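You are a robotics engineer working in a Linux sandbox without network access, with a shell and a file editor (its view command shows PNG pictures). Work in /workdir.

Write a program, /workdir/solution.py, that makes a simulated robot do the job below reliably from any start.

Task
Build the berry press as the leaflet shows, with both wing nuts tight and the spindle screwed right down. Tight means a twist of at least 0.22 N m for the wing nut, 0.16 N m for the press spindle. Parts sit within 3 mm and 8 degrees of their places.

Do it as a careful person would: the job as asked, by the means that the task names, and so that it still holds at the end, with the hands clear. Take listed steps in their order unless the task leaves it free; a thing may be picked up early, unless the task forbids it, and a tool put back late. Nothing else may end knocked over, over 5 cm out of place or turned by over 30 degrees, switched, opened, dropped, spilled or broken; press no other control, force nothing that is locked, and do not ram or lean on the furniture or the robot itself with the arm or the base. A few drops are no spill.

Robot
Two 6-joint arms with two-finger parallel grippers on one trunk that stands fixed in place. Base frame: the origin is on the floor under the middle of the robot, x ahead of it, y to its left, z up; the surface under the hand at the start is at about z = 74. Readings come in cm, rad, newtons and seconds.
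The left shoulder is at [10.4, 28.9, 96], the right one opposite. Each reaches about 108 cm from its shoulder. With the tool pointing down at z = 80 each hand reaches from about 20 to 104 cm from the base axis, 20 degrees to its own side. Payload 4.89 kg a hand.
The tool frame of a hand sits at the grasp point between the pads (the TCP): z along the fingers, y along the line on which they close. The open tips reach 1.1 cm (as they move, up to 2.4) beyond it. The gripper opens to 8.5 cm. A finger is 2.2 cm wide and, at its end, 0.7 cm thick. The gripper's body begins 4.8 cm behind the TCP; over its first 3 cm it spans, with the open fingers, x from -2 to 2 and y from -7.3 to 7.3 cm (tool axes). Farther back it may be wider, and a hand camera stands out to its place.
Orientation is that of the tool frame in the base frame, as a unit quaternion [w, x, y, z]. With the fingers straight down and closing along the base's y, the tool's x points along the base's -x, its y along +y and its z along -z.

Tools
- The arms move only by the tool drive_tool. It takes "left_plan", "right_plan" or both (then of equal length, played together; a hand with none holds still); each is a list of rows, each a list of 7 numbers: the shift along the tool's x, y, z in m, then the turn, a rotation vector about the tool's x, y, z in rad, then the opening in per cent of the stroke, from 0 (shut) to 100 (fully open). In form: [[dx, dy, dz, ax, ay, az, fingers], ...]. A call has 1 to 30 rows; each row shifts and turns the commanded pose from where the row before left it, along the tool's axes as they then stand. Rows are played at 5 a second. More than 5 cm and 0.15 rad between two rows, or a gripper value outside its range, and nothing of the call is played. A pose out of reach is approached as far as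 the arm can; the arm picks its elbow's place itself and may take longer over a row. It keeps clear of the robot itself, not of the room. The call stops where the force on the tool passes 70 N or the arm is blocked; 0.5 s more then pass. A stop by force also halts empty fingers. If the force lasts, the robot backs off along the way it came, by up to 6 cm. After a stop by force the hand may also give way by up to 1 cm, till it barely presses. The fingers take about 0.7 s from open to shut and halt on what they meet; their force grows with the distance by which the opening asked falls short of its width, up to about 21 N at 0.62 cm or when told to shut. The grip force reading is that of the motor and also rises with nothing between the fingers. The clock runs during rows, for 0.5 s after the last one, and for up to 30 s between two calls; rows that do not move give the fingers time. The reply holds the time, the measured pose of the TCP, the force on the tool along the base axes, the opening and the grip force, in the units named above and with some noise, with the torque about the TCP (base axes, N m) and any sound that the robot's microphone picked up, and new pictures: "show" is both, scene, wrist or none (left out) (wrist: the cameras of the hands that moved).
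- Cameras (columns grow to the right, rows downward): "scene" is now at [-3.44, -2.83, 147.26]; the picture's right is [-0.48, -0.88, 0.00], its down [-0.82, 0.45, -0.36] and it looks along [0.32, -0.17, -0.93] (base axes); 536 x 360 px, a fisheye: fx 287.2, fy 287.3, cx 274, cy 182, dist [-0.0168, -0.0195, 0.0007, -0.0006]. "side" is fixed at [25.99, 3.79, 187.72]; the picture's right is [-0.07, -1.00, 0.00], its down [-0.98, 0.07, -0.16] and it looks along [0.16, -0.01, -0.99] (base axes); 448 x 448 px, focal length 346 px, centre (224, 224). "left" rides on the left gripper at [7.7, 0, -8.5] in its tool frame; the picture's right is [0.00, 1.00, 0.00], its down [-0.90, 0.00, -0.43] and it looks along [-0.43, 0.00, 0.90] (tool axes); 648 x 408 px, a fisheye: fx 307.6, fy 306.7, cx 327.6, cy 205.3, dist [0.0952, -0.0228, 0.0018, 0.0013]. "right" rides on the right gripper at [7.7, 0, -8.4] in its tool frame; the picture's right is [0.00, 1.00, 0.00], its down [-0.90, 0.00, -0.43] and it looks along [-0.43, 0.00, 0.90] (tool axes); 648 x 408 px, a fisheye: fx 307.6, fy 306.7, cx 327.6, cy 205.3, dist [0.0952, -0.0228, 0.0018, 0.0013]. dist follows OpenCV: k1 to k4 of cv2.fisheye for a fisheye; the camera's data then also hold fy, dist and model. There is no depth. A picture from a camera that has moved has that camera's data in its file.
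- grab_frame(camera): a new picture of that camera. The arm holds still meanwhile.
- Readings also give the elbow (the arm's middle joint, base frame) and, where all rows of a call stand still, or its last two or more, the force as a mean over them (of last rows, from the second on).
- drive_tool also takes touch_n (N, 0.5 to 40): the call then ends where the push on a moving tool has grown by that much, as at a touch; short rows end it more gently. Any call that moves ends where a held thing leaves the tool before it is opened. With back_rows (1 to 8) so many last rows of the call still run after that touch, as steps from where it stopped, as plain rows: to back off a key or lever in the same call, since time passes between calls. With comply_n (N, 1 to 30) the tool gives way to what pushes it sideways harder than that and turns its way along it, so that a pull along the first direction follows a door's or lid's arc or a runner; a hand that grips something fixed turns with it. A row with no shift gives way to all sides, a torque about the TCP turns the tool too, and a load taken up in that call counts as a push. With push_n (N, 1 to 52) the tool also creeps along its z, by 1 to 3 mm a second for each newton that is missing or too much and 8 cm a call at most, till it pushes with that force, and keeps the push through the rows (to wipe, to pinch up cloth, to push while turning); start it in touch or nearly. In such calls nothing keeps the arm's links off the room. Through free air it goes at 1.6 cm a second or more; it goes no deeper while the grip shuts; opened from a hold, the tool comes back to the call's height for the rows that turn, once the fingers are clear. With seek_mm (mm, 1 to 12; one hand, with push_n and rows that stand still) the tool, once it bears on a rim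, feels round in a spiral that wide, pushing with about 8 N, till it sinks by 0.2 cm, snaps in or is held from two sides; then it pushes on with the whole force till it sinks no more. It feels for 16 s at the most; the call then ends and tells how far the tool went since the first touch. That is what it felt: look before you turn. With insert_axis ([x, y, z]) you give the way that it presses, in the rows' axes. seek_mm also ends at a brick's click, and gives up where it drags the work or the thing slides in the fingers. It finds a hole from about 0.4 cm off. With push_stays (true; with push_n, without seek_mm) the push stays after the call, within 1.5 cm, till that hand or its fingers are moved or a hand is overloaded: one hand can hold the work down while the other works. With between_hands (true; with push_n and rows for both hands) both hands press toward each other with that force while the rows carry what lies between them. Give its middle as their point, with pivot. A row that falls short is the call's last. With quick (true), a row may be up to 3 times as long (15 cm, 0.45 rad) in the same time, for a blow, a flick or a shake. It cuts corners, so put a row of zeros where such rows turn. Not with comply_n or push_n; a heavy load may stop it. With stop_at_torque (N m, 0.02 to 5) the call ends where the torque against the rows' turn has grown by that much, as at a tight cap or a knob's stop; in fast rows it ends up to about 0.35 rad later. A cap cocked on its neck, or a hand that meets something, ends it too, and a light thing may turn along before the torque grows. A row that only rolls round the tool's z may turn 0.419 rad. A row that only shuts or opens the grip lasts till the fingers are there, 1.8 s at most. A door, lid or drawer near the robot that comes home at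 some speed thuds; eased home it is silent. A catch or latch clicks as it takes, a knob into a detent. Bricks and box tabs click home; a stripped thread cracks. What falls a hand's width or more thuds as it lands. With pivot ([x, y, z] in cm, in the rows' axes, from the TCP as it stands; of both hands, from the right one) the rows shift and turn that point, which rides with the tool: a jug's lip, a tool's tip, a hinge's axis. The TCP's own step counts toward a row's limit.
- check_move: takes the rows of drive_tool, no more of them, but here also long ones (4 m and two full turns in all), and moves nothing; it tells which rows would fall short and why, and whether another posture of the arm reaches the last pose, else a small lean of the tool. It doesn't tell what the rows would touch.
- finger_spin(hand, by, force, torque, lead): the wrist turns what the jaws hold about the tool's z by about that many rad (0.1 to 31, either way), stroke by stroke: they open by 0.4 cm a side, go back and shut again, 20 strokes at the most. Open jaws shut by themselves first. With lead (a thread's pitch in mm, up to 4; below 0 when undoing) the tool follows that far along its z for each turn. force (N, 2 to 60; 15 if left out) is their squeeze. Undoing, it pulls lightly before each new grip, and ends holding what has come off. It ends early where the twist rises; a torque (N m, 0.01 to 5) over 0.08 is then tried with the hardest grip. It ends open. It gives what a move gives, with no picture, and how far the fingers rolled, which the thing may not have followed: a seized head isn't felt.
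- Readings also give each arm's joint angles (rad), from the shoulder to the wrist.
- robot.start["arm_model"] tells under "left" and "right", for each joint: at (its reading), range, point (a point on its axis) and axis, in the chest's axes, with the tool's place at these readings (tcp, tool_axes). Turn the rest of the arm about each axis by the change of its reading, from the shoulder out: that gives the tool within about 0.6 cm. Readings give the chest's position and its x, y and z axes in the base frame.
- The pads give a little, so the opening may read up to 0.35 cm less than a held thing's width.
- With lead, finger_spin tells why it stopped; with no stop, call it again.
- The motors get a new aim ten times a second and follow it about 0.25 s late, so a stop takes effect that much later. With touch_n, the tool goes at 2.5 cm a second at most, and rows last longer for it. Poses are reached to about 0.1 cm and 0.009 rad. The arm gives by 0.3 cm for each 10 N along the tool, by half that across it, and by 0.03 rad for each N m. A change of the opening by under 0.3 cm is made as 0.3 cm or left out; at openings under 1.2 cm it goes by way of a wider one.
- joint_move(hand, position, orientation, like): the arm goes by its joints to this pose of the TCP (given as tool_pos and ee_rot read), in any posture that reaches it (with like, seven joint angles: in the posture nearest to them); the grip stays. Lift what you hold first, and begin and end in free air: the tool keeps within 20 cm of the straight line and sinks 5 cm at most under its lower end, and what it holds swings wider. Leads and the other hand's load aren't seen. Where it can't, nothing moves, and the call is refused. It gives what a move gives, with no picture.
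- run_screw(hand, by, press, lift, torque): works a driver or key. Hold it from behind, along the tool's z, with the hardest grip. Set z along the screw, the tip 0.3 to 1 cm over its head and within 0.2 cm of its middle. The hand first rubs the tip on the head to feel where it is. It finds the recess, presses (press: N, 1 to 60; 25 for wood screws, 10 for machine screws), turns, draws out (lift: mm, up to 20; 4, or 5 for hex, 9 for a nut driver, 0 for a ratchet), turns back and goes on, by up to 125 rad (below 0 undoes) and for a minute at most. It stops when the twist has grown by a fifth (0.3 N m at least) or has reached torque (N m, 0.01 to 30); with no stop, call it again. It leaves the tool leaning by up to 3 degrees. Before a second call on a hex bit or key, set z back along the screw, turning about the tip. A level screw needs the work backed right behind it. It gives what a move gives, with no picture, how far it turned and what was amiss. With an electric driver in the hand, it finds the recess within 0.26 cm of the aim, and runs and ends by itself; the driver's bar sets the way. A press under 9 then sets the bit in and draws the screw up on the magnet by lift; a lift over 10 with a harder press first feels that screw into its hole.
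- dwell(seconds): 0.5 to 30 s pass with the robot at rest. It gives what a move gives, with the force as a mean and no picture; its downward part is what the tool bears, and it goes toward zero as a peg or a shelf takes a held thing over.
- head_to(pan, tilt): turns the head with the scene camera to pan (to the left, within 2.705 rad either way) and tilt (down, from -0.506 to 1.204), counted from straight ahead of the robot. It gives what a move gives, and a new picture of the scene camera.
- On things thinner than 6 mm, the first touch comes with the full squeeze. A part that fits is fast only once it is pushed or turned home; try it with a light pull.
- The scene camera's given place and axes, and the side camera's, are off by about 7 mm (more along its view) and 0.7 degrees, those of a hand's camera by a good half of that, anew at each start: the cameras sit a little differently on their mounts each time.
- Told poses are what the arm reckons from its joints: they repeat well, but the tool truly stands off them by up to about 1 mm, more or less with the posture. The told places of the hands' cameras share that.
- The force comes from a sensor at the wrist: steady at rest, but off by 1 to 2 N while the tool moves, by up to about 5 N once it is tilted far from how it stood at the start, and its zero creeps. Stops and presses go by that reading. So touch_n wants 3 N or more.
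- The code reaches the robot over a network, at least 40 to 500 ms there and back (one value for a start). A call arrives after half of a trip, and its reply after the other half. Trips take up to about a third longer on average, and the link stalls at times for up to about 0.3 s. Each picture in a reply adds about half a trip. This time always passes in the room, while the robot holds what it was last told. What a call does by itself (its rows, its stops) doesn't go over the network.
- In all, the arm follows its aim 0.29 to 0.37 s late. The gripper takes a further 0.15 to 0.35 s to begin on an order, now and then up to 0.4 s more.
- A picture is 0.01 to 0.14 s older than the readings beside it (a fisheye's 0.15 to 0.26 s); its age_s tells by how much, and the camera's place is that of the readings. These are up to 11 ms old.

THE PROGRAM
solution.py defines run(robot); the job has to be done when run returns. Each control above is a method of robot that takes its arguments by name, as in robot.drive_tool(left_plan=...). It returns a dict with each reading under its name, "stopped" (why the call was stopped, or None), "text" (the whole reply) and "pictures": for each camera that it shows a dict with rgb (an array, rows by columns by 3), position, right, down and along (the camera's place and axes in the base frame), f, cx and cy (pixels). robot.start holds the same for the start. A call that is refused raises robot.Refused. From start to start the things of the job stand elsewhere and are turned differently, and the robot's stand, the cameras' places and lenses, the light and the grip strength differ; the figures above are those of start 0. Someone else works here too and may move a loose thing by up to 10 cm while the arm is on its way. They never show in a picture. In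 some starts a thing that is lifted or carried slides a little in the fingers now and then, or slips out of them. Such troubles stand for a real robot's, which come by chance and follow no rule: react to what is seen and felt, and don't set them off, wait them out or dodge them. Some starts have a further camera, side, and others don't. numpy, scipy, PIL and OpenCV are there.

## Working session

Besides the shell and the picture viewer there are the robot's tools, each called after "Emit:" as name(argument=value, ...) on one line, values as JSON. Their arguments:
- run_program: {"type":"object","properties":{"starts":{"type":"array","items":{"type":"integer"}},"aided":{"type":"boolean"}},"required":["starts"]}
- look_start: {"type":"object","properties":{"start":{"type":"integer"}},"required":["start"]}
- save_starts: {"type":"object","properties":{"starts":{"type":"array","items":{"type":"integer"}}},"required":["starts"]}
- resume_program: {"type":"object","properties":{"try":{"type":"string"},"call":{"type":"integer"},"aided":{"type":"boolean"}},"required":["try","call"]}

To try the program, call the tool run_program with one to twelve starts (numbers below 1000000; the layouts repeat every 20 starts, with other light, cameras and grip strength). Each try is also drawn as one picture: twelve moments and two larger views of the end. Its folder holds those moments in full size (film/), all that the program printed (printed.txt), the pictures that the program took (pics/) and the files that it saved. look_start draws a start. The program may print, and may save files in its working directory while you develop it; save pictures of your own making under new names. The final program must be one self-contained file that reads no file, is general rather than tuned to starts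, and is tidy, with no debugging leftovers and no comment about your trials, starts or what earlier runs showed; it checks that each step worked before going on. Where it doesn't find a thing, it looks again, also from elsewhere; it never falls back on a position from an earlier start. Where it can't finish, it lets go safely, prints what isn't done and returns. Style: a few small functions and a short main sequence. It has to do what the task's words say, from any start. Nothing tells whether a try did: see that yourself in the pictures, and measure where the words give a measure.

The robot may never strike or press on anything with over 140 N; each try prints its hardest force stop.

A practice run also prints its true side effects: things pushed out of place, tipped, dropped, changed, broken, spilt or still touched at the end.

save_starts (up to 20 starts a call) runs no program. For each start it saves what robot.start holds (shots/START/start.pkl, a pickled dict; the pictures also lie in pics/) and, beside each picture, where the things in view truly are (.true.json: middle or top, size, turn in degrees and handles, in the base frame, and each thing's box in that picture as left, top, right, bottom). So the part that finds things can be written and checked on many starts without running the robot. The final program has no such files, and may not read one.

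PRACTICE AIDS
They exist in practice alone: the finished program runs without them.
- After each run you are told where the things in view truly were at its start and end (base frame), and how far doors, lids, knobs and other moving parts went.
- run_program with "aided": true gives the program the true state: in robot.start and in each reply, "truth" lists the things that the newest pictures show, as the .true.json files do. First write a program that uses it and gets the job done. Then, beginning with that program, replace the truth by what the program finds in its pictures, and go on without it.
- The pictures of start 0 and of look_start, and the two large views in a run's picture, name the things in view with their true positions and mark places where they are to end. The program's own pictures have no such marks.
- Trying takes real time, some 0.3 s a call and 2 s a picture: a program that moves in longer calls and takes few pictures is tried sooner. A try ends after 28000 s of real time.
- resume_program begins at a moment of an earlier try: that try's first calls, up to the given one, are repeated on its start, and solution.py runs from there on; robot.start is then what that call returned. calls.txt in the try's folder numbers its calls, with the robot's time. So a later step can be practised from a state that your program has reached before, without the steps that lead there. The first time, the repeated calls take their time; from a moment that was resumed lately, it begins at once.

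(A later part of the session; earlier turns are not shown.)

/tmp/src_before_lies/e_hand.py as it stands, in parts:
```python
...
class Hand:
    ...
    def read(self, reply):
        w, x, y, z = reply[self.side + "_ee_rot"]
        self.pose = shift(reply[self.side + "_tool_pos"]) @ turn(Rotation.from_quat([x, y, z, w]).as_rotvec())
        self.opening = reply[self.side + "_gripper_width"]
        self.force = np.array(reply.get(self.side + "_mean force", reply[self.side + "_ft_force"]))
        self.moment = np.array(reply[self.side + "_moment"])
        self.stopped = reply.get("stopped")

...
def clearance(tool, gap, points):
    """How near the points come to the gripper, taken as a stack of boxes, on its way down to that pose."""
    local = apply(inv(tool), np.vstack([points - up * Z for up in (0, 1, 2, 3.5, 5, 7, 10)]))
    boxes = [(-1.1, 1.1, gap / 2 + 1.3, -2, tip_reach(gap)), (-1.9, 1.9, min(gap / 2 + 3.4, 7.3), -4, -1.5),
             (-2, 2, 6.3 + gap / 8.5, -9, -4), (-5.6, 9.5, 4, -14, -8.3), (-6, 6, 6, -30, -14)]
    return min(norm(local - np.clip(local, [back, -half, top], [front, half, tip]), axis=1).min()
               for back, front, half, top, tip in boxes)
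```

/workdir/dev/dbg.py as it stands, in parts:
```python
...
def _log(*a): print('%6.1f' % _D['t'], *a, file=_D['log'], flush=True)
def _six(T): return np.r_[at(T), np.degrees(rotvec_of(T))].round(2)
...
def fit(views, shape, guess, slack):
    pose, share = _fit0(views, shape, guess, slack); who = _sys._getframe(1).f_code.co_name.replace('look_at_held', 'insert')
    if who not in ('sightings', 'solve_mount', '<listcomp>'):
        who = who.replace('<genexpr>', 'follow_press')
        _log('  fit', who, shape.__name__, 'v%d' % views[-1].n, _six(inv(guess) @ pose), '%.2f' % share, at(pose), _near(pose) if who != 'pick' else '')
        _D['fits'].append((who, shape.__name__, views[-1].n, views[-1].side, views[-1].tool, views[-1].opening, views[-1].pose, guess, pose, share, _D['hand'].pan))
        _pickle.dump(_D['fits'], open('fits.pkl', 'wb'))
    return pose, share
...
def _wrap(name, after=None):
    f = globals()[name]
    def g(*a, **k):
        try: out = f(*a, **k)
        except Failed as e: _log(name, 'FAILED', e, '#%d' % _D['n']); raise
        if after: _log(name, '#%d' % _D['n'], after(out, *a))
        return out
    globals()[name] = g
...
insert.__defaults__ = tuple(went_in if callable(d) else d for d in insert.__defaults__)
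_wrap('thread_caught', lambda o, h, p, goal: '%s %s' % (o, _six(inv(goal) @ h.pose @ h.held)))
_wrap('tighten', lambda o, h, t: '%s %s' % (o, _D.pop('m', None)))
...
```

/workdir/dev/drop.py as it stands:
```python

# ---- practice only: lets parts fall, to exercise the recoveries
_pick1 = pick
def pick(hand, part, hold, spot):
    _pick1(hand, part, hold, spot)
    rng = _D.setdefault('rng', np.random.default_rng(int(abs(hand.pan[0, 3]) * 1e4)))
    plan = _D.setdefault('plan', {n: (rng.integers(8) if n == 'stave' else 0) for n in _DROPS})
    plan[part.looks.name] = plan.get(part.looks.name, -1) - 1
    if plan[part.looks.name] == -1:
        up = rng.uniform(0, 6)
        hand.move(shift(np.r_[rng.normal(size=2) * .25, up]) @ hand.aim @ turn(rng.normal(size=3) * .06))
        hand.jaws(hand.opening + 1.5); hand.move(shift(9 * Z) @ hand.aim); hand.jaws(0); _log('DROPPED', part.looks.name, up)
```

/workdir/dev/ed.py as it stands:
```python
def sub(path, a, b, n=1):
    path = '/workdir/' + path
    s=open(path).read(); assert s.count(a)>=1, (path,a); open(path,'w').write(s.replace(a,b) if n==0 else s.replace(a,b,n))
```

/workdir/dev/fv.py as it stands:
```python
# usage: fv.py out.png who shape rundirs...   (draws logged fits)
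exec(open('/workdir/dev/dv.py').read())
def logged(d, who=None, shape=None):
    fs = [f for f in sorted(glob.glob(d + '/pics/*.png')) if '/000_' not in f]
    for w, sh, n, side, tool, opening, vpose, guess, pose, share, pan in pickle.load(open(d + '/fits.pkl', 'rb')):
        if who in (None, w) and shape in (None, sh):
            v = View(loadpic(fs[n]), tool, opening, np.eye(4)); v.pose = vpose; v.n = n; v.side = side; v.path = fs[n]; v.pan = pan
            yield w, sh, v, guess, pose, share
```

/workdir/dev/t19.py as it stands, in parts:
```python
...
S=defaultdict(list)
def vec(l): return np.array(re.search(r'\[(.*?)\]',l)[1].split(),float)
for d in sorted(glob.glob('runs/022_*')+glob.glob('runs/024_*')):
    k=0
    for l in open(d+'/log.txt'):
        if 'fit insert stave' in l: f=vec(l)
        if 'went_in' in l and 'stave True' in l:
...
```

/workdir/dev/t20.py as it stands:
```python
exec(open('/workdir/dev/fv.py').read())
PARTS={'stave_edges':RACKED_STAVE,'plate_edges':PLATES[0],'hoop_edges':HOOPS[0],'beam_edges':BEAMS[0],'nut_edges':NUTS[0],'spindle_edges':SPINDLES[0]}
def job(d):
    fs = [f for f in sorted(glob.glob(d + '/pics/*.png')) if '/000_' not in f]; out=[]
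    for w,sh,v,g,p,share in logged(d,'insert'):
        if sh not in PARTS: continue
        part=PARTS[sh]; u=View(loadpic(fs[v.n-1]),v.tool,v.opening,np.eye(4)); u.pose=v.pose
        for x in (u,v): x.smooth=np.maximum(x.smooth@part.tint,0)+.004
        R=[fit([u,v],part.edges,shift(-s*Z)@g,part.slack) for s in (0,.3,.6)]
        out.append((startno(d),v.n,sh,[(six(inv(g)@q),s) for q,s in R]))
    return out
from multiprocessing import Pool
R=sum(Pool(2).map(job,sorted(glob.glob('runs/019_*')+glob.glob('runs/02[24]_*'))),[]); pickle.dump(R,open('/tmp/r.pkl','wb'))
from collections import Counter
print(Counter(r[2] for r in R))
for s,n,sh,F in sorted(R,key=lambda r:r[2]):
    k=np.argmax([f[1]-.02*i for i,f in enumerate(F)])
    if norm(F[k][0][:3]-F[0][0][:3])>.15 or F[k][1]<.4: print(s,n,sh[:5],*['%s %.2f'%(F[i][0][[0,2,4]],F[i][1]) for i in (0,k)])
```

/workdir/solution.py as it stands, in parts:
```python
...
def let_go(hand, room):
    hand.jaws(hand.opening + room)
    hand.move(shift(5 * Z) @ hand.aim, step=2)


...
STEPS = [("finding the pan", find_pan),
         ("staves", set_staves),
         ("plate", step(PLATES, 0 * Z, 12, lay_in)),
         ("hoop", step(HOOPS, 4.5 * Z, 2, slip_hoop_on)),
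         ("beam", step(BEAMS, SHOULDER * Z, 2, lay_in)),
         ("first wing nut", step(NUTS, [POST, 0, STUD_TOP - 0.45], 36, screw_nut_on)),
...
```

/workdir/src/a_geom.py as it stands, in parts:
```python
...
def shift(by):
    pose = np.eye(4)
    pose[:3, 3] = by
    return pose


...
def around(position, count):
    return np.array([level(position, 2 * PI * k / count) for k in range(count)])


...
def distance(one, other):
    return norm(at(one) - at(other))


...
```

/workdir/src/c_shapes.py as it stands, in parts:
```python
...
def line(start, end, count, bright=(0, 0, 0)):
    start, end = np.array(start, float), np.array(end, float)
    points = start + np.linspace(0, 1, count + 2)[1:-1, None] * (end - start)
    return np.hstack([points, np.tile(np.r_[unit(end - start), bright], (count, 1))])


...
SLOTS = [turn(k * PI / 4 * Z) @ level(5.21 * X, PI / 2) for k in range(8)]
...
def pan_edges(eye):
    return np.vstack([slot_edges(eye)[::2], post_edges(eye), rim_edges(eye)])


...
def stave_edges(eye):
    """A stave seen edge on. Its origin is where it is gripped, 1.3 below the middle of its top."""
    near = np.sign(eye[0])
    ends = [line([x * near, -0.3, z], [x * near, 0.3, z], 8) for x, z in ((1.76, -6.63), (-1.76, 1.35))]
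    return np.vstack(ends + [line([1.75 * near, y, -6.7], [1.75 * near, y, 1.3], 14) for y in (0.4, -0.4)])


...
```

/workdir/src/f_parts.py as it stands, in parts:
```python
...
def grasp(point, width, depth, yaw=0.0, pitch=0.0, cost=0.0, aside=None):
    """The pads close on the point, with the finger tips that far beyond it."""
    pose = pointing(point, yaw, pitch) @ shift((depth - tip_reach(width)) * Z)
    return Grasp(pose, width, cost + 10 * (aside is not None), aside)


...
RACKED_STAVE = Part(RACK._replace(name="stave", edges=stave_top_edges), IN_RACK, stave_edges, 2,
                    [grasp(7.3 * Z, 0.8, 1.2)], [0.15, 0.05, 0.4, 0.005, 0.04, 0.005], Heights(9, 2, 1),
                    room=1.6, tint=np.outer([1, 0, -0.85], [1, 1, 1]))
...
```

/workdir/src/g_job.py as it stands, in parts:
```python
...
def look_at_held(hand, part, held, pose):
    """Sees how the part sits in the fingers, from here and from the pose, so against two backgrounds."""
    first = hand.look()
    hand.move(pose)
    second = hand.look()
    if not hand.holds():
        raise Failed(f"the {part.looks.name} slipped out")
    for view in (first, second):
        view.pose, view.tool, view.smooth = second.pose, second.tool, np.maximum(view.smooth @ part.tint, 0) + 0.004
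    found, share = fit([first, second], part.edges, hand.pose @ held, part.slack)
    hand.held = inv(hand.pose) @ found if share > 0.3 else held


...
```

```bash
cd /workdir && python - <<'E'
exec(open('dev/ed.py').read())
sub('src/c_shapes.py','''    ends = [line([x * near, -0.3, z], [x * near, 0.3, z], 8) for x, z in ((1.76, -6.63), (-1.76, 1.35))]
    return np.vstack(ends + [line([1.75 * near, y, -6.7], [1.75 * near, y, 1.3], 14) for y in (0.4, -0.4)])''','''    ends = [line([near, -0.3, -6.63], [near, 0.3, -6.63], 8), line([-near, -0.3, 1.35], [-near, 0.3, 1.35], 8, -Z)]
    return np.vstack(ends + [line([near, y, -6.7], [near, y, 1.3], 14) for y in (0.4, -0.4)])''')
sub('src/c_shapes.py','near = np.sign(eye[0])','near = 1.755 * np.sign(eye[0])')
sub('dev/t20.py','f[1]-.02*i','f[1]-.1*norm(f[0][:3])')
sub('dev/t20.py','or F[k][1]<.4:','or (s,sh[0])==(93,"b") or (sh[:2]=="st" and (F[k][0][2]<-.6 or F[k][1]<.6)):')
E
time python dev/t20.py
```

```text
Counter({'stave_edges': 298, 'nut_edges': 82, 'beam_edges': 32, 'hoop_edges': 31, 'plate_edges': 29, 'spindle_edges': 21})
66 112 beam_ [-0.19  0.19 -0.58] 0.68 [ 0.04  0.02 -1.34] 0.74
83 84 beam_ [-0.11  0.22 -0.22] 0.63 [ 0.1   0.07 -0.89] 0.69
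93 84 beam_ [ 0.02 -0.19  1.16] 0.66 [ 0.02 -0.19  1.16] 0.66
93 86 beam_ [-0.01 -0.17  1.33] 0.61 [ 0.01 -0.18  1.13] 0.64
93 88 beam_ [-0.12 -0.16  1.23] 0.58 [ 0.02 -0.27  0.88] 0.64
93 90 beam_ [ 0.03 -0.26  0.78] 0.65 [ 0.03 -0.25  0.79] 0.65
93 92 beam_ [-0.01 -0.53  3.44] 0.48 [-0.01 -0.53  3.44] 0.48
93 94 beam_ [ 0.01 -0.55  1.16] 0.67 [ 0.01 -0.55  1.16] 0.67
53 88 nut_e [0.39 0.02 8.13] 0.22 [-0.04 -0.59 -0.6 ] 0.30
53 94 nut_e [ 0.45 -0.11  0.78] 0.24 [-0.01 -0.57 -0.01] 0.33
53 100 nut_e [0.26 0.05 6.6 ] 0.21 [-0.04 -0.56  0.11] 0.32
51 42 stave [ 0.16 -1.28  0.83] 0.69 [ 0.16 -1.28  0.83] 0.69
51 44 stave [ 0.15 -1.24  0.89] 0.68 [ 0.16 -1.25  1.  ] 0.72
51 46 stave [ 0.14 -1.23  0.74] 0.68 [ 0.14 -1.23  0.74] 0.68
51 48 stave [ 0.11 -1.19  0.7 ] 0.72 [ 0.11 -1.19  0.7 ] 0.72
51 50 stave [ 0.08 -1.17  0.69] 0.70 [ 0.08 -1.17  0.69] 0.70
51 52 stave [ 0.11 -1.25  0.94] 0.72 [ 0.11 -1.25  0.94] 0.72
51 54 stave [ 0.09 -1.21  0.57] 0.74 [ 0.09 -1.21  0.57] 0.74
51 56 stave [ 0.14 -1.22  1.19] 0.70 [ 0.14 -1.22  1.19] 0.70
51 58 stave [ 0.12 -1.19  1.55] 0.68 [ 0.15 -1.21  1.7 ] 0.69
51 60 stave [ 0.15 -0.78  0.16] 0.97 [ 0.15 -0.78  0.16] 0.97
52 48 stave [ 0.14 -0.14  0.24] 0.81 [0.19 0.19 1.75] 0.82
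55 52 stave [ 0.1  -0.63  0.28] 0.94 [ 0.11 -0.64  0.32] 0.95
56 60 stave [-0.06 -0.61 -0.11] 0.94 [-0.03 -0.63  0.04] 0.95
57 36 stave [0.16 0.4  2.44] 0.68 [ 0.13 -0.21 -0.04] 0.95
57 40 stave [0.18 0.53 3.25] 0.66 [ 0.12 -0.2  -0.05] 0.92
62 73 stave [-0.06 -0.62 -0.55] 0.86 [-0.05 -0.62 -0.5 ] 0.86
63 48 stave [ 0.11 -0.73  0.7 ] 0.92 [ 0.11 -0.73  0.7 ] 0.92
66 38 stave [ 0.12 -0.75  0.88] 0.94 [ 0.12 -0.75  0.88] 0.94
68 53 stave [ 0.17 -0.71  0.5 ] 0.99 [ 0.17 -0.71  0.5 ] 0.99
69 38 stave [ 0.07 -0.18  0.88] 0.62 [ 0.08 -0.72  0.46] 0.72
86 45 stave [ 0.16 -0.62  0.36] 0.89 [ 0.17 -0.63  0.42] 0.90
86 47 stave [ 0.19 -0.65  0.26] 0.89 [ 0.19 -0.65  0.26] 0.89
86 62 stave [ 0.15 -0.97  0.57] 0.94 [ 0.15 -0.97  0.57] 0.94
86 64 stave [ 0.08 -0.91  0.19] 0.92 [ 0.08 -0.91  0.19] 0.92
real	1m51.111s
user	3m39.320s
sys	0m1.203s
```

```bash
cd /workdir && python - <<'E'
exec(open('dev/ed.py').read())
sub('src/g_job.py','''    found, share = fit([first, second], part.edges, hand.pose @ held, part.slack)
''','''    guess = hand.pose @ held
    found, share = max((fit([first, second], part.edges, shift(-slid * Z) @ guess, part.slack) for slid in (0, 0.3, 0.6)),
                       key=lambda found: found[1] - 0.1 * distance(found[0], guess))
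''')
import pickle,numpy as np,glob,re
for d in sorted(glob.glob('runs/01[579]_*')+glob.glob('runs/024_*')):
    out=[];first=False
    for l in open(d+'/log.txt'):
        if ' pick #' in l: first=True; nm=l.split("'")[1][:2] if "'" in l else '?'
        if 'fit insert' in l and first:
            v=np.array(re.search(r'\[(.*?)\]',l)[1].split(),float); first=False
            if v[2]<-.3: out.append('%s%.1f'%(nm,v[2]))
        if 'left the tool' in l: out.append(nm+'OUT'+re.search(r'row (\d+)',l)[1])
    if out: print(d[5:],*out)
E
```

```text
Traceback (most recent call last):
  File "<stdin>", line 10, in <module>
FileNotFoundError: [Errno 2] No such file or directory: 'runs/015_start30/log.txt'
```

```bash
cd /workdir && cat > dev/sl.py <<'E'
import pickle,numpy as np,glob,re,sys
for d in sorted(sum((glob.glob(f'/workdir/runs/{r}_*') for r in sys.argv[1:]),[])):
    out=[];first=False
    for l in open(d+'/log.txt'):
        if ' pick #' in l: first=True; nm=l.split("'")[1][:2] if "'" in l else '?'
        if 'fit insert' in l and first:
            v=np.array(re.search(r'\[(.*?)\]',l)[1].split(),float); first=False
            if v[2]<-.33: out.append('%s%.1f'%(l.split()[3][:2],v[2]))
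        if 'fit pick' in l: nm=l.split()[3][:2]
        if 'left the tool' in l: out.append(nm+'OUT'+re.search(r'row (\d+)',l)[1])
    if out: print(d[-11:],*out)
E
python dev/sl.py 017 019 022 024
```

```text
/017_start0 st-0.5 st-0.4 hoOUT4 hoOUT4
/017_start1 wiOUT2 wiOUT2
/017_start2 hoOUT19 hoOUT19 hoOUT19
/017_start3 stOUT4
/017_start5 st-0.4
/017_start6 st-0.5
/017_start7 st-0.3 be-0.7
/017_start8 st-0.5
/017_start9 wiOUT1 wiOUT2 wiOUT2 wiOUT1 wiOUT2 wiOUT1 wiOUT1
019_start50 wiOUT2 wiOUT2 wiOUT1
019_start51 st-0.4 wiOUT2
019_start52 stOUT4 wiOUT1
019_start53 nu-0.7 wiOUT2
019_start54 wiOUT2 wiOUT1
019_start55 st-0.4 wiOUT2 wiOUT1 wiOUT1 wiOUT2 wiOUT1 wiOUT2 wiOUT1 wiOUT2 wiOUT1 wiOUT2 wiOUT1 wiOUT1
019_start56 st-0.5
019_start57 wiOUT2
019_start59 wiOUT2 wiOUT1 wiOUT2 wiOUT2 wiOUT2 wiOUT1 wiOUT2
022_start60 wiOUT2 wiOUT2 wiOUT2 wiOUT1 wiOUT1 wiOUT1 wiOUT2 wiOUT1 spOUT2 sp-0.5
022_start61 wiOUT2 wiOUT2 wiOUT2 wiOUT1 wiOUT1 wiOUT2 wiOUT1 wiOUT2 wiOUT1 wiOUT2 wiOUT1 wiOUT1 wiOUT2 wiOUT1 wiOUT2 wiOUT1 wiOUT1
022_start62 st-0.4 st-0.4 st-0.7 st-0.5 wiOUT1 wiOUT2 wiOUT1 wiOUT2 wiOUT2 wiOUT1 wiOUT2 wiOUT1 wiOUT2 wiOUT1 wiOUT1
022_start63 st-0.6
022_start66 st-0.5 st-0.7 plOUT6 wiOUT2 wiOUT1 wiOUT2 wiOUT1 wiOUT2 wiOUT1 wiOUT2 wiOUT1 wiOUT2
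022_start68 st-0.6
022_start69 st-0.6 hoOUT4
022_start73 wiOUT2 wiOUT1 wiOUT2 wiOUT2
024_start81 st-0.4
024_start83 st-0.4
024_start86 st-0.5 st-0.5 st-0.9
024_start87 st-0.5 hoOUT5
024_start88 stOUT20
024_start93 <lOUT4
```

```bash
cd /workdir && grep -h "hoop\|left the tool" runs/017_start2/log.txt runs/017_start0/log.txt | cut -c1-150; grep -h "fit insert hoop" runs/024_*/log.txt runs/019_*/log.txt | cut -c30-90 | awk '{printf "%s | ", $0; if (NR%2==0) print ""}' | sed 's/  */ /g'; python - <<'E'
exec(open('/workdir/dev/dv.py').read())
pts=pan_edges(np.array([1.,1,99]))[:,:3]
for depth in (1.2,1.6,1.9):
    print(depth,[[round(clearance(SLOTS[k]@w@shift(-7.3*Z)@grasp(7.3*Z,.8,depth-1.2+1.2,pitch=.5*(k==0)).pose,1.92,pts),2) for w in around(4.7*Z,2)] for k in (0,1,2)])
E
```

```text
 340.7   fit pick hoop_edges v55 [-0.05 -0.06  0.03  0.    0.    0.  ] 0.96 [ 45.72 -27.96  74.1 ] 
 343.4 pick FAILED the hoop is no longer where it was #202
 376.3   fit pick hoop_edges v61 [ 0.04 -0.06 -0.06  0.    0.    0.  ] 0.89 [ 45.79 -27.98  74.02] 
 382.1 pick #223 ('hoop', 'right', 1.48, 0.0)
 386.7   fit insert hoop_edges v62 [ 0.04 -0.14  0.61 -3.96  0.27  0.07] 0.67 [47.14 -1.42 86.5 ] T hoop [47.0, -1.4, 87.2] -10.0 4
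 390.5 went_in #228 hoop False [ 0.02 -0.11  0.75 -0.14 -0.43 -0.08] F [ 0.7  0.2 -4.4]
 391.8   fit insert hoop_edges v63 [-0.    0.03  0.01 -0.08  0.07 -0.  ] 0.79 [46.83 -1.39 86.05] T hoop [46.8, -1.4, 86.8] -10.0 0
 394.4 went_in #232 hoop False [ 0.06 -0.09  2.11 -0.32  0.04 -0.14] F [ 0.   0.4 -2.2]
 395.6   fit insert hoop_edges v64 [-0.04  0.02 -0.03  0.18  0.19 -0.  ] 0.82 [46.81 -1.45 85.97] T hoop [46.8, -1.4, 86.8] -10.0 0
 398.0 went_in #236 hoop False [-0.04  0.2   2.02  0.44 -0.01  0.26] F [ 0.2 -0.1 -2.8]
 399.1   fit insert hoop_edges v65 [ 0.02 -0.01  0.04 -0.06  0.13 -0.  ] 0.78 [46.82 -1.41 86.02] T hoop [46.7, -1.4, 86.8] -11.0 1
 401.5 went_in #240 hoop False [-0.04 -0.12  2.13 -0.35  0.03 -0.16] F [ 0.  -0.1 -2.9]
 402.6   fit insert hoop_edges v66 [ 0.01 -0.02 -0.03  0.    0.09 -0.  ] 0.80 [47.05 -1.36 85.92] T hoop [47.0, -1.4, 86.7] -10.0 0
 405.0 went_in #244 hoop False [ 0.18 -0.05  2.07  0.14  0.12  0.09] F [-0.2 -0.3 -2.7]
 406.1   fit insert hoop_edges v67 [-0.02  0.01  0.01  0.03  0.09 -0.  ] 0.86 [46.85 -1.34 85.96] T hoop [46.8, -1.3, 86.8] -10.0 0
 408.5 went_in #248 hoop False [-0.05 -0.01  2.08 -0.06 -0.2   0.15] F [-0.1 -0.7 -3.1]
 409.7   fit insert hoop_edges v68 [-0.01  0.02 -0.01 -0.22  0.63 -0.  ] 0.88 [46.88 -1.67 85.97] T hoop [46.8, -1.6, 86.8] -11.0 1
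 412.1 went_in #252 hoop False [0.1  0.18 2.05 0.13 0.2  0.07] F [-0.2  0.3 -2.9]
 413.2   fit insert hoop_edges v69 [-0.   -0.    0.    0.07  0.   -0.  ] 0.72 [46.77 -1.19 86.  ] T hoop [46.7, -1.2, 86.8] -11.0 0
 415.7 went_in #256 hoop False [-0.11 -0.19  2.04 -0.12  0.03  0.05] F [ 0.  -0.2 -2.6]
 416.8   fit insert hoop_edges v70 [-0.01 -0.    0.03 -0.09  0.22 -0.  ] 0.86 [47.06 -1.65 86.03] T hoop [47.0, -1.6, 86.8] -11.0 0
 419.2 went_in #260 hoop False [-0.17  0.15  2.06  0.04 -0.15  0.04] F [ 0.1 -0.3 -2.5]
 420.4   fit insert hoop_edges v71 [ 0.    0.02  0.03 -0.05 -0.    0.  ] 0.68 [46.76 -1.56 85.99] T hoop [46.7, -1.5, 86.8] -11.0 0
 422.8 went_in #264 hoop False [ 0.16 -0.12  2.07 -0.01 -0.15  0.04] F [ 0.3 -0.4 -3. ]
 423.9 insert FAILED the hoop doesn't go in #265
 429.4    #267 ['stopped in row 19 (right hand): the held thing left the tool; the commanded pose is now the measured one']
 429.4 set_aside FAILED the right hand didn't get there (stopped in row 19 (right hand): the held thing left the tool; the commanded pose is now the m
 429.4 mount FAILED the right hand didn't get there (stopped in row 19 (right hand): the held thing left the tool; the commanded pose is now the measu
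 358.2   fit pick hoop_edges v55 [ 0.07 -0.02  0.05  0.    0.    0.01] 1.00 [ 54.26 -29.4   74.07] 
 364.2 pick #204 ('hoop', 'right', 1.48, 0.0)
 365.8    #206 ['stopped in row 4 (right hand): the held thing left the tool; the commanded pose is now the measured one']
 365.8 insert FAILED the right hand didn't get there (stopped in row 4 (right hand): the held thing left the tool; the commanded pose is now the measu
 399.9   fit pick hoop_edges v61 [-0.06 -0.01  0.03  0.    0.    0.  ] 1.00 [ 54.93 -28.24  74.04] 
 405.9 pick #227 ('hoop', 'right', 1.6, 0.0)
 411.0   fit insert hoop_edges v62 [0.01 0.02 0.18 2.21 0.04 0.01] 0.92 [46.74 -0.82 86.  ] T hoop [46.8, -0.8, 86.8] -11.0 2
 415.6 went_in #232 hoop True [-0.01 -0.12  0.06 -0.08 -0.08 -0.15] F [-0.1 -0.4 -3.4]
 418.5   fit check_seat hoop_edges v63 [-0.   -0.04  0.07  0.01 -0.02  0.  ] 0.96 [46.73 -0.83 81.94] T hoop [46.7, -0.8, 82.8] -11.0 0
s v85 [-0.17 0.02 0.36 -3.46 0.05 -0. ] 0.91 [46.67 -0.98 | s v75 [ 0.04 -0.13 0.15 -1.3 0.01 0. ] 0.97 [48.21 -7.4 | 
s v89 [-0.01 -0.09 0.55 -4.32 0.81 -0.03] 0.86 [47.08 -1.52 | s v77 [ 0. -0.01 0.26 -2.46 0.27 -0.01] 0.99 [ 47.86 -10. | 
s v83 [-0.09 0.09 0.42 3.65 0.12 -0.01] 0.94 [57.21 -5.74 | s v79 [ 0.01 -0.03 0.41 -3.98 0.62 -0.02] 0.93 [53.09 -8.7 | 
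s v83 [-0.02 -0.05 0.46 -4.04 0.58 -0.04] 0.80 [59.22 -6.06 | s v81 [ 0.05 -0.12 0.4 3.74 0.1 -0.01] 0.87 [54.42 -8.3 | 
s v81 [ 0.02 -0.04 0.42 3.71 0. 0.01] 0.87 [49.07 -9.34 | s v77 [-0.01 -0.09 0.32 -4.09 -0.39 -0.03] 0.97 [56.73 -6.36 | 
s v75 [ 0. 0.07 0.39 4.48 -0.05 0.01] 0.89 [57.95 -7.37 | s v80 [-0.02 -0.08 0.48 -4.51 0.2 -0.04] 0.90 [67.55 -1.65 | 
s v101 [-0.02 0.15 0.25 2.62 0.14 0. ] 0.90 [48.55 3.9 | s v91 [ 0.1 -0.03 0.44 -3.8 -0.08 -0.01] 0.87 [56.43 0.8 | 
s v66 [ 0.03 -0.15 0.4 -3.85 0.11 -0.02] 0.99 [56.86 -6.59 | s v66 [-0.01 0.06 0.48 -3.92 0.31 -0.03] 0.91 [42.86 -7.24 | 
s v66 [-0.04 0.04 0.27 3.26 -0.11 0.01] 0.91 [53.58 1.3 | s v74 [-0.05 -0.01 0.44 3.91 -0.25 0.01] 0.75 [45.67 3.97 | 
s v72 [0.02 0.01 0.61 4.24 0.11 0.02] 0.90 [45.86 -4.55 86.41 | s v75 [0. 0.03 0.62 4.23 0.1 0.03] 0.89 [45.75 -4.5 86.5 | 
s v78 [0.02 0.02 0.62 4.34 0.11 0.03] 0.92 [45.83 -4.52 86.43 | s v68 [-0.05 0.02 0.46 4.15 0.05 0.03] 0.91 [57.96 -7.41 | 
s v68 [-0.2 0.05 0.48 4.71 0.07 0.02] 0.93 [ 54.21 -14. | 1.2 [[np.float64(0.03), np.float64(0.03)], [np.float64(2.83), np.float64(3.2)], [np.float64(3.08), np.float64(3.08)]]
1.6 [[np.float64(0.03), np.float64(0.03)], [np.float64(2.43), np.float64(2.85)], [np.float64(2.72), np.float64(2.72)]]
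1.9 [[np.float64(0.03), np.float64(0.03)], [np.float64(2.13), np.float64(2.6)], [np.float64(2.46), np.float64(2.46)]]
```

```bash
cd /workdir && python - <<'E'
exec(open('dev/ed.py').read())
sub('src/f_parts.py','[grasp(7.3 * Z, 0.8, 1.2)]','[grasp(7.3 * Z, 0.8, 1.8)]')
sub('dev/dbg.py',"who = who.replace('<genexpr>', 'follow_press')","who = _sys._getframe(2).f_code.co_name.replace('look_at_held', 'insert') if who == '<genexpr>' else who")
sub('dev/dbg.py',"        _log('  fit', who","        if who != 'follow_press': _log('  fit', who")
sub('dev/dbg.py',"_wrap('thread_caught'","_wrap('follow_press', lambda o, b, h: _six(h.pan))\n_wrap('look_at_held', lambda o, h, p, held, pose: '%s %s' % (p.looks.name, _six(inv(held) @ h.held)))\n_wrap('thread_caught'")
E
grep -n "grasp(7.3" src/*.py; grep -n "def stave_top_edges" -A2 src/c_shapes.py
```

```text
src/f_parts.py:33:                    [grasp(7.3 * Z, 0.8, 1.8)], [0.15, 0.05, 0.4, 0.005, 0.04, 0.005], Heights(9, 2, 1),
src/g_job.py:332:    finds, leaning = stave_finds(bench), RACKED_STAVE._replace(grasps=[grasp(7.3 * Z, 0.8, 1.2, pitch=0.5)])
101:def stave_top_edges(eye):
102-    return rectangle(8.55 * Z, 1.77, 0.39, (12, 4))
103-
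```

```bash
cd /workdir && python - <<'E'
exec(open('dev/ed.py').read())
sub('src/f_parts.py','[grasp(7.3 * Z, 0.8, 1.8)]','[grasp(7.3 * Z, 0.8, 1.2)]')
E
cat > dev/only.py <<'E'

# ---- practice only: some of the steps, without the long screwing
def _only(*names):
    STEPS[:] = [s for s in STEPS if s[0] in ('finding the pan',) + names]
def screw_down(hand, position, span, **k):
    let_go(hand, span + 1.4 - hand.opening)
def check_seat(*a): pass
E
(cat src/*.py dev/dbg.py dev/drop.py dev/only.py; echo "_DROPS = ['wing nut']; _only('beam', 'first wing nut', 'spindle'); STEPS[2:] = STEPS[:1:-1]") > solution.py
```

```text
(no output)
```

Emit:
run_program(starts=[81,93,61,73,62,63])

```text
start 81: the program ran to its end; ended at 812 s after 389 calls; force stops 0; side effects: none; picture: runs/025_start81/film.png
truly, at the start (base frame, cm): press pan middle [46.8, -7.6, 81.6], turned -84.0 degrees; pressing plate middle [35.7, 27.2, 76.8], turned -123.0 degrees; oak stave middle [48.6, 26.2, 78.6], turned -70.0 degrees; oak stave middle [50.3, 21.5, 78.6], turned -70.0 degrees; oak stave middle [52.0, 16.8, 78.6], turned -70.0 degrees; oak stave middle [53.7, 12.1, 78.6], turned -70.0 degrees; oak stave middle [53.5, 28.0, 78.6], turned -70.0 degrees; oak stave middle [55.2, 23.3, 78.6], turned -70.0 degrees; oak stave middle [56.9, 18.6, 78.6], turned -70.0 degrees; oak stave middle [58.6, 13.9, 78.6], turned -70.0 degrees; steel hoop middle [46.6, -31.9, 74.9], turned 117.0 degrees; press beam middle [25.7, 3.3, 75.1], turned 76.0 degrees; wing nut middle [33.1, -32.5, 75.1], turned -66.0 degrees; wing nut middle [28.4, -35.6, 75.1], turned -98.0 degrees; press spindle middle [46.4, -50.2, 75.6], turned 2.0 degrees; press leaflet middle [75.3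, -3.7, 87.3], turned -90.0 degrees
truly, at the end (base frame, cm): press pan middle [46.8, -7.6, 81.6], turned -84.0 degrees; pressing plate middle [35.7, 27.2, 76.8], turned -123.0 degrees; oak stave middle [48.6, 26.2, 78.6], turned -70.0 degrees; oak stave middle [50.3, 21.5, 78.6], turned -70.0 degrees; oak stave middle [52.0, 16.8, 78.6], turned -70.0 degrees; oak stave middle [53.7, 12.1, 78.6], turned -70.0 degrees; oak stave middle [53.5, 28.0, 78.6], turned -70.0 degrees; oak stave middle [55.2, 23.3, 78.6], turned -70.0 degrees; oak stave middle [56.9, 18.6, 78.6], turned -70.0 degrees; oak stave middle [58.6, 13.9, 78.6], turned -70.0 degrees; steel hoop middle [46.6, -31.9, 74.9], turned 117.0 degrees; press beam middle [48.0, -7.4, 86.9], turned 96.0 degrees; wing nut middle [56.4, -40.2, 74.9], turned -115.0 degrees; wing nut middle [56.1, -52.2, 74.9], turned 28.0 degrees; press spindle middle [48.0, -7.5, 86.8], turned -167.0 degrees; spindle block middle [45.1, -45.8, 76.8], turned -59.0 degrees
Trying again: the left hand was stopped or lost its load on the way.
Trying again: the wing nut slipped out.
Trying again: the right hand was stopped or lost its load on the way.
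Trying again: the right hand was stopped or lost its load on the way.
Trying again: the wing nut is no longer where it was.
Trying again: the wing nut is no longer where it was.
Trying again: the wing nut is no longer where it was.
Stopped at 'first wing nut': there is no wing nut to be seen and taken. Not done: first wing nut

start 93: the program ran to its end; ended at 368 s after 201 calls; force stops 0; side effects: none; picture: runs/025_start93/film.png
truly, at the start (base frame, cm): press pan middle [56.7, -7.6, 81.6], turned -5.0 degrees; pressing plate middle [37.1, 9.7, 76.8], turned 104.0 degrees; oak stave middle [59.5, 28.0, 78.6], turned -115.0 degrees; oak stave middle [57.4, 23.4, 78.6], turned -115.0 degrees; oak stave middle [55.3, 18.9, 78.6], turned -115.0 degrees; oak stave middle [53.2, 14.4, 78.6], turned -115.0 degrees; oak stave middle [64.2, 25.8, 78.6], turned -115.0 degrees; oak stave middle [62.1, 21.3, 78.6], turned -115.0 degrees; oak stave middle [60.0, 16.7, 78.6], turned -115.0 degrees; oak stave middle [57.9, 12.2, 78.6], turned -115.0 degrees; steel hoop middle [50.2, -30.3, 74.9], turned -178.0 degrees; press beam middle [36.4, -9.9, 75.1], turned 71.0 degrees; wing nut middle [37.8, -35.8, 75.1], turned 40.0 degrees; wing nut middle [41.1, -46.1, 75.1], turned 145.0 degrees; press spindle middle [52.9, -48.0, 75.8], turned 144.0 degrees; stave rack middle [58.7, 20.1, 75.2], turned -115.0 degrees
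truly, at the end (base frame, cm): press pan middle [56.7, -7.6, 81.6], turned -5.0 degrees; pressing plate middle [37.1, 9.7, 76.8], turned 104.0 degrees; oak stave middle [59.5, 28.0, 78.6], turned -115.0 degrees; oak stave middle [57.4, 23.4, 78.6], turned -115.0 degrees; oak stave middle [55.3, 18.9, 78.6], turned -115.0 degrees; oak stave middle [53.2, 14.4, 78.6], turned -115.0 degrees; oak stave middle [64.2, 25.8, 78.6], turned -115.0 degrees; oak stave middle [62.1, 21.3, 78.6], turned -115.0 degrees; oak stave middle [60.0, 16.7, 78.6], turned -115.0 degrees; oak stave middle [57.9, 12.2, 78.6], turned -115.0 degrees; steel hoop middle [50.2, -30.3, 74.9], turned -178.0 degrees; press beam middle [56.9, -6.4, 87.3], turned -5.0 degrees; wing nut middle [46.4, -5.5, 89.8], turned -20.0 degrees; wing nut middle [44.2, -41.1, 74.9], turned 145.0 degrees; press spindle middle [56.9, -6.4, 88.9], turned -147.0 degrees; spindle block middle [57.8, -47.0, 76.8], turned -94.0 degrees
Trying again: the beam slipped out.
Trying again: the wing nut slipped out.
The press is built.

start 61: the program ran to its end; ended at 497 s after 225 calls; force stops 0; side effects: none; picture: runs/025_start61/film.png
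truly, at the start (base frame, cm): press pan middle [46.8, -7.6, 81.6], turned -84.0 degrees; pressing plate middle [35.7, 27.2, 76.8], turned -123.0 degrees; oak stave middle [48.6, 26.2, 78.6], turned -70.0 degrees; oak stave middle [50.3, 21.5, 78.6], turned -70.0 degrees; oak stave middle [52.0, 16.8, 78.6], turned -70.0 degrees; oak stave middle [53.7, 12.1, 78.6], turned -70.0 degrees; oak stave middle [53.5, 28.0, 78.6], turned -70.0 degrees; oak stave middle [55.2, 23.3, 78.6], turned -70.0 degrees; oak stave middle [56.9, 18.6, 78.6], turned -70.0 degrees; oak stave middle [58.6, 13.9, 78.6], turned -70.0 degrees; steel hoop middle [46.6, -31.9, 74.9], turned 117.0 degrees; press beam middle [25.7, 3.3, 75.1], turned 76.0 degrees; wing nut middle [33.1, -32.5, 75.1], turned -66.0 degrees; wing nut middle [28.4, -35.6, 75.1], turned -98.0 degrees; press spindle middle [46.4, -50.2, 75.6], turned 2.0 degrees; press leaflet middle [75.3, -3.7, 87.3], turned -90.0 degrees
truly, at the end (base frame, cm): press pan middle [46.8, -7.5, 81.6], turned -84.0 degrees; pressing plate middle [35.7, 27.2, 76.8], turned -123.0 degrees; oak stave middle [48.6, 26.2, 78.6], turned -70.0 degrees; oak stave middle [50.3, 21.5, 78.6], turned -70.0 degrees; oak stave middle [52.0, 16.8, 78.6], turned -70.0 degrees; oak stave middle [53.7, 12.1, 78.6], turned -70.0 degrees; oak stave middle [53.5, 28.0, 78.6], turned -70.0 degrees; oak stave middle [55.2, 23.3, 78.6], turned -70.0 degrees; oak stave middle [56.9, 18.6, 78.6], turned -70.0 degrees; oak stave middle [58.6, 13.9, 78.6], turned -70.0 degrees; steel hoop middle [46.6, -31.9, 74.9], turned 117.0 degrees; press beam middle [48.1, -7.3, 87.3], turned 96.0 degrees; wing nut middle [32.9, -32.7, 75.1], turned -60.0 degrees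; wing nut middle [47.0, 2.9, 89.8], turned 168.0 degrees; press spindle middle [48.1, -7.3, 88.9], turned -168.0 degrees; spindle block middle [45.1, -45.8, 76.8], turned -59.0 degrees
Trying again: the beam is no longer where it was.
Trying again: the wing nut slipped out.
The press is built.

start 73: the program ran to its end; ended at 348 s after 176 calls; force stops 0; side effects: none; picture: runs/025_start73/film.png
truly, at the start (base frame, cm): press pan middle [56.7, -7.6, 81.6], turned -5.0 degrees; pressing plate middle [37.1, 9.7, 76.8], turned 104.0 degrees; oak stave middle [59.5, 28.0, 78.6], turned -115.0 degrees; oak stave middle [57.4, 23.4, 78.6], turned -115.0 degrees; oak stave middle [55.3, 18.9, 78.6], turned -115.0 degrees; oak stave middle [53.2, 14.4, 78.6], turned -115.0 degrees; oak stave middle [64.2, 25.8, 78.6], turned -115.0 degrees; oak stave middle [62.1, 21.3, 78.6], turned -115.0 degrees; oak stave middle [60.0, 16.7, 78.6], turned -115.0 degrees; oak stave middle [57.9, 12.2, 78.6], turned -115.0 degrees; steel hoop middle [50.2, -30.3, 74.9], turned -178.0 degrees; press beam middle [36.4, -9.9, 75.1], turned 71.0 degrees; wing nut middle [37.8, -35.8, 75.1], turned 40.0 degrees; wing nut middle [41.1, -46.1, 75.1], turned 145.0 degrees; press spindle middle [52.9, -48.0, 75.8], turned 144.0 degrees; stave rack middle [58.7, 20.1, 75.2], turned -115.0 degrees
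truly, at the end (base frame, cm): press pan middle [56.7, -7.6, 81.6], turned -5.0 degrees; pressing plate middle [37.1, 9.7, 76.8], turned 104.0 degrees; oak stave middle [59.5, 28.0, 78.6], turned -115.0 degrees; oak stave middle [57.4, 23.4, 78.6], turned -115.0 degrees; oak stave middle [55.3, 18.9, 78.6], turned -115.0 degrees; oak stave middle [53.2, 14.4, 78.6], turned -115.0 degrees; oak stave middle [64.2, 25.8, 78.6], turned -115.0 degrees; oak stave middle [62.1, 21.3, 78.6], turned -115.0 degrees; oak stave middle [60.0, 16.7, 78.6], turned -115.0 degrees; oak stave middle [57.9, 12.2, 78.6], turned -115.0 degrees; steel hoop middle [50.2, -30.3, 74.9], turned -178.0 degrees; press beam middle [56.8, -6.3, 87.3], turned -5.0 degrees; wing nut middle [46.4, -5.5, 89.8], turned -20.0 degrees; wing nut middle [41.3, -46.1, 75.1], turned 145.0 degrees; press spindle middle [56.8, -6.3, 88.9], turned -143.0 degrees; spindle block middle [57.8, -47.0, 76.8], turned -94.0 degrees
Trying again: the wing nut slipped out.
The press is built.

start 62: the program ran to its end; ended at 352 s after 184 calls; force stops 0; side effects: none; picture: runs/025_start62/film.png
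truly, at the start (base frame, cm): press pan middle [45.7, -1.3, 81.6], turned -94.0 degrees; pressing plate middle [29.1, 24.3, 76.8], turned -70.0 degrees; oak stave middle [42.3, 33.8, 78.6], turned -98.0 degrees; oak stave middle [41.6, 28.8, 78.6], turned -98.0 degrees; oak stave middle [40.9, 23.9, 78.6], turned -98.0 degrees; oak stave middle [40.2, 18.9, 78.6], turned -98.0 degrees; oak stave middle [47.5, 33.0, 78.6], turned -98.0 degrees; oak stave middle [46.8, 28.1, 78.6], turned -98.0 degrees; oak stave middle [46.0, 23.1, 78.6], turned -98.0 degrees; oak stave middle [45.3, 18.2, 78.6], turned -98.0 degrees; steel hoop middle [45.8, -27.9, 74.9], turned -97.0 degrees; press beam middle [25.5, -1.5, 75.1], turned -106.0 degrees; wing nut middle [27.9, -23.5, 75.1], turned -62.0 degrees; wing nut middle [23.5, -34.4, 75.1], turned -59.0 degrees; press spindle middle [54.5, -46.5, 75.6], turned -134.0 degrees; press leaflet middle [75.0, -17.3, 87.3], turned -93.0 degrees
truly, at the end (base frame, cm): press pan middle [45.7, -1.3, 81.6], turned -94.0 degrees; pressing plate middle [29.1, 24.3, 76.8], turned -70.0 degrees; oak stave middle [42.3, 33.8, 78.6], turned -98.0 degrees; oak stave middle [41.6, 28.8, 78.6], turned -98.0 degrees; oak stave middle [40.9, 23.9, 78.6], turned -98.0 degrees; oak stave middle [40.2, 18.9, 78.6], turned -98.0 degrees; oak stave middle [47.5, 33.0, 78.6], turned -98.0 degrees; oak stave middle [46.8, 28.1, 78.6], turned -98.0 degrees; oak stave middle [46.0, 23.1, 78.6], turned -98.0 degrees; oak stave middle [45.3, 18.2, 78.6], turned -98.0 degrees; steel hoop middle [45.8, -27.9, 74.9], turned -97.0 degrees; press beam middle [47.1, -1.5, 87.3], turned -94.0 degrees; wing nut middle [28.1, -22.6, 74.9], turned -61.0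 degrees; wing nut middle [47.6, 9.0, 89.8], turned -9.0 degrees; press spindle middle [47.1, -1.5, 88.9], turned -152.0 degrees; spindle block middle [42.0, -41.0, 76.8], turned -90.0 degrees
Trying again: the wing nut slipped out.
The press is built.

start 63: the program ran to its end; ended at 266 s after 145 calls; force stops 0; side effects: none; picture: runs/025_start63/film.png
truly, at the start (base frame, cm): press pan middle [47.7, -8.8, 81.6], turned -175.0 degrees; pressing plate middle [35.8, 24.7, 76.8], turned -129.0 degrees; oak stave middle [50.1, 30.1, 78.6], turned -76.0 degrees; oak stave middle [51.3, 25.3, 78.6], turned -76.0 degrees; oak stave middle [52.5, 20.4, 78.6], turned -76.0 degrees; oak stave middle [53.7, 15.6, 78.6], turned -76.0 degrees; oak stave middle [55.1, 31.4, 78.6], turned -76.0 degrees; oak stave middle [56.4, 26.5, 78.6], turned -76.0 degrees; oak stave middle [57.6, 21.7, 78.6], turned -76.0 degrees; oak stave middle [58.8, 16.8, 78.6], turned -76.0 degrees; steel hoop middle [54.3, -33.8, 74.9], turned -177.0 degrees; press beam middle [31.1, -12.0, 75.1], turned -87.0 degrees; wing nut middle [41.4, -29.8, 75.1], turned 161.0 degrees; wing nut middle [41.9, -35.2, 75.1], turned 134.0 degrees; press spindle middle [62.5, -48.6, 75.6], turned -134.0 degrees; stave rack middle [54.4, 23.5, 75.2], turned -76.0 degrees
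truly, at the end (base frame, cm): press pan middle [47.7, -8.8, 81.6], turned -175.0 degrees; pressing plate middle [35.8, 24.7, 76.8], turned -129.0 degrees; oak stave middle [50.1, 30.1, 78.6], turned -76.0 degrees; oak stave middle [51.3, 25.3, 78.6], turned -76.0 degrees; oak stave middle [52.5, 20.4, 78.6], turned -76.0 degrees; oak stave middle [53.7, 15.6, 78.6], turned -76.0 degrees; oak stave middle [55.1, 31.4, 78.6], turned -76.0 degrees; oak stave middle [56.4, 26.5, 78.6], turned -76.0 degrees; oak stave middle [57.6, 21.7, 78.6], turned -76.0 degrees; oak stave middle [58.8, 16.8, 78.6], turned -76.0 degrees; steel hoop middle [54.3, -33.8, 74.9], turned -177.0 degrees; press beam middle [47.9, -10.0, 87.3], turned -175.0 degrees; wing nut middle [58.2, -9.1, 89.8], turned -29.0 degrees; wing nut middle [39.9, -38.1, 74.9], turned 165.0 degrees; press spindle middle [47.9, -10.0, 88.9], turned -160.0 degrees; spindle block middle [47.0, -46.0, 76.8], turned -90.0 degrees
Trying again: the wing nut slipped out.
The press is built.
```

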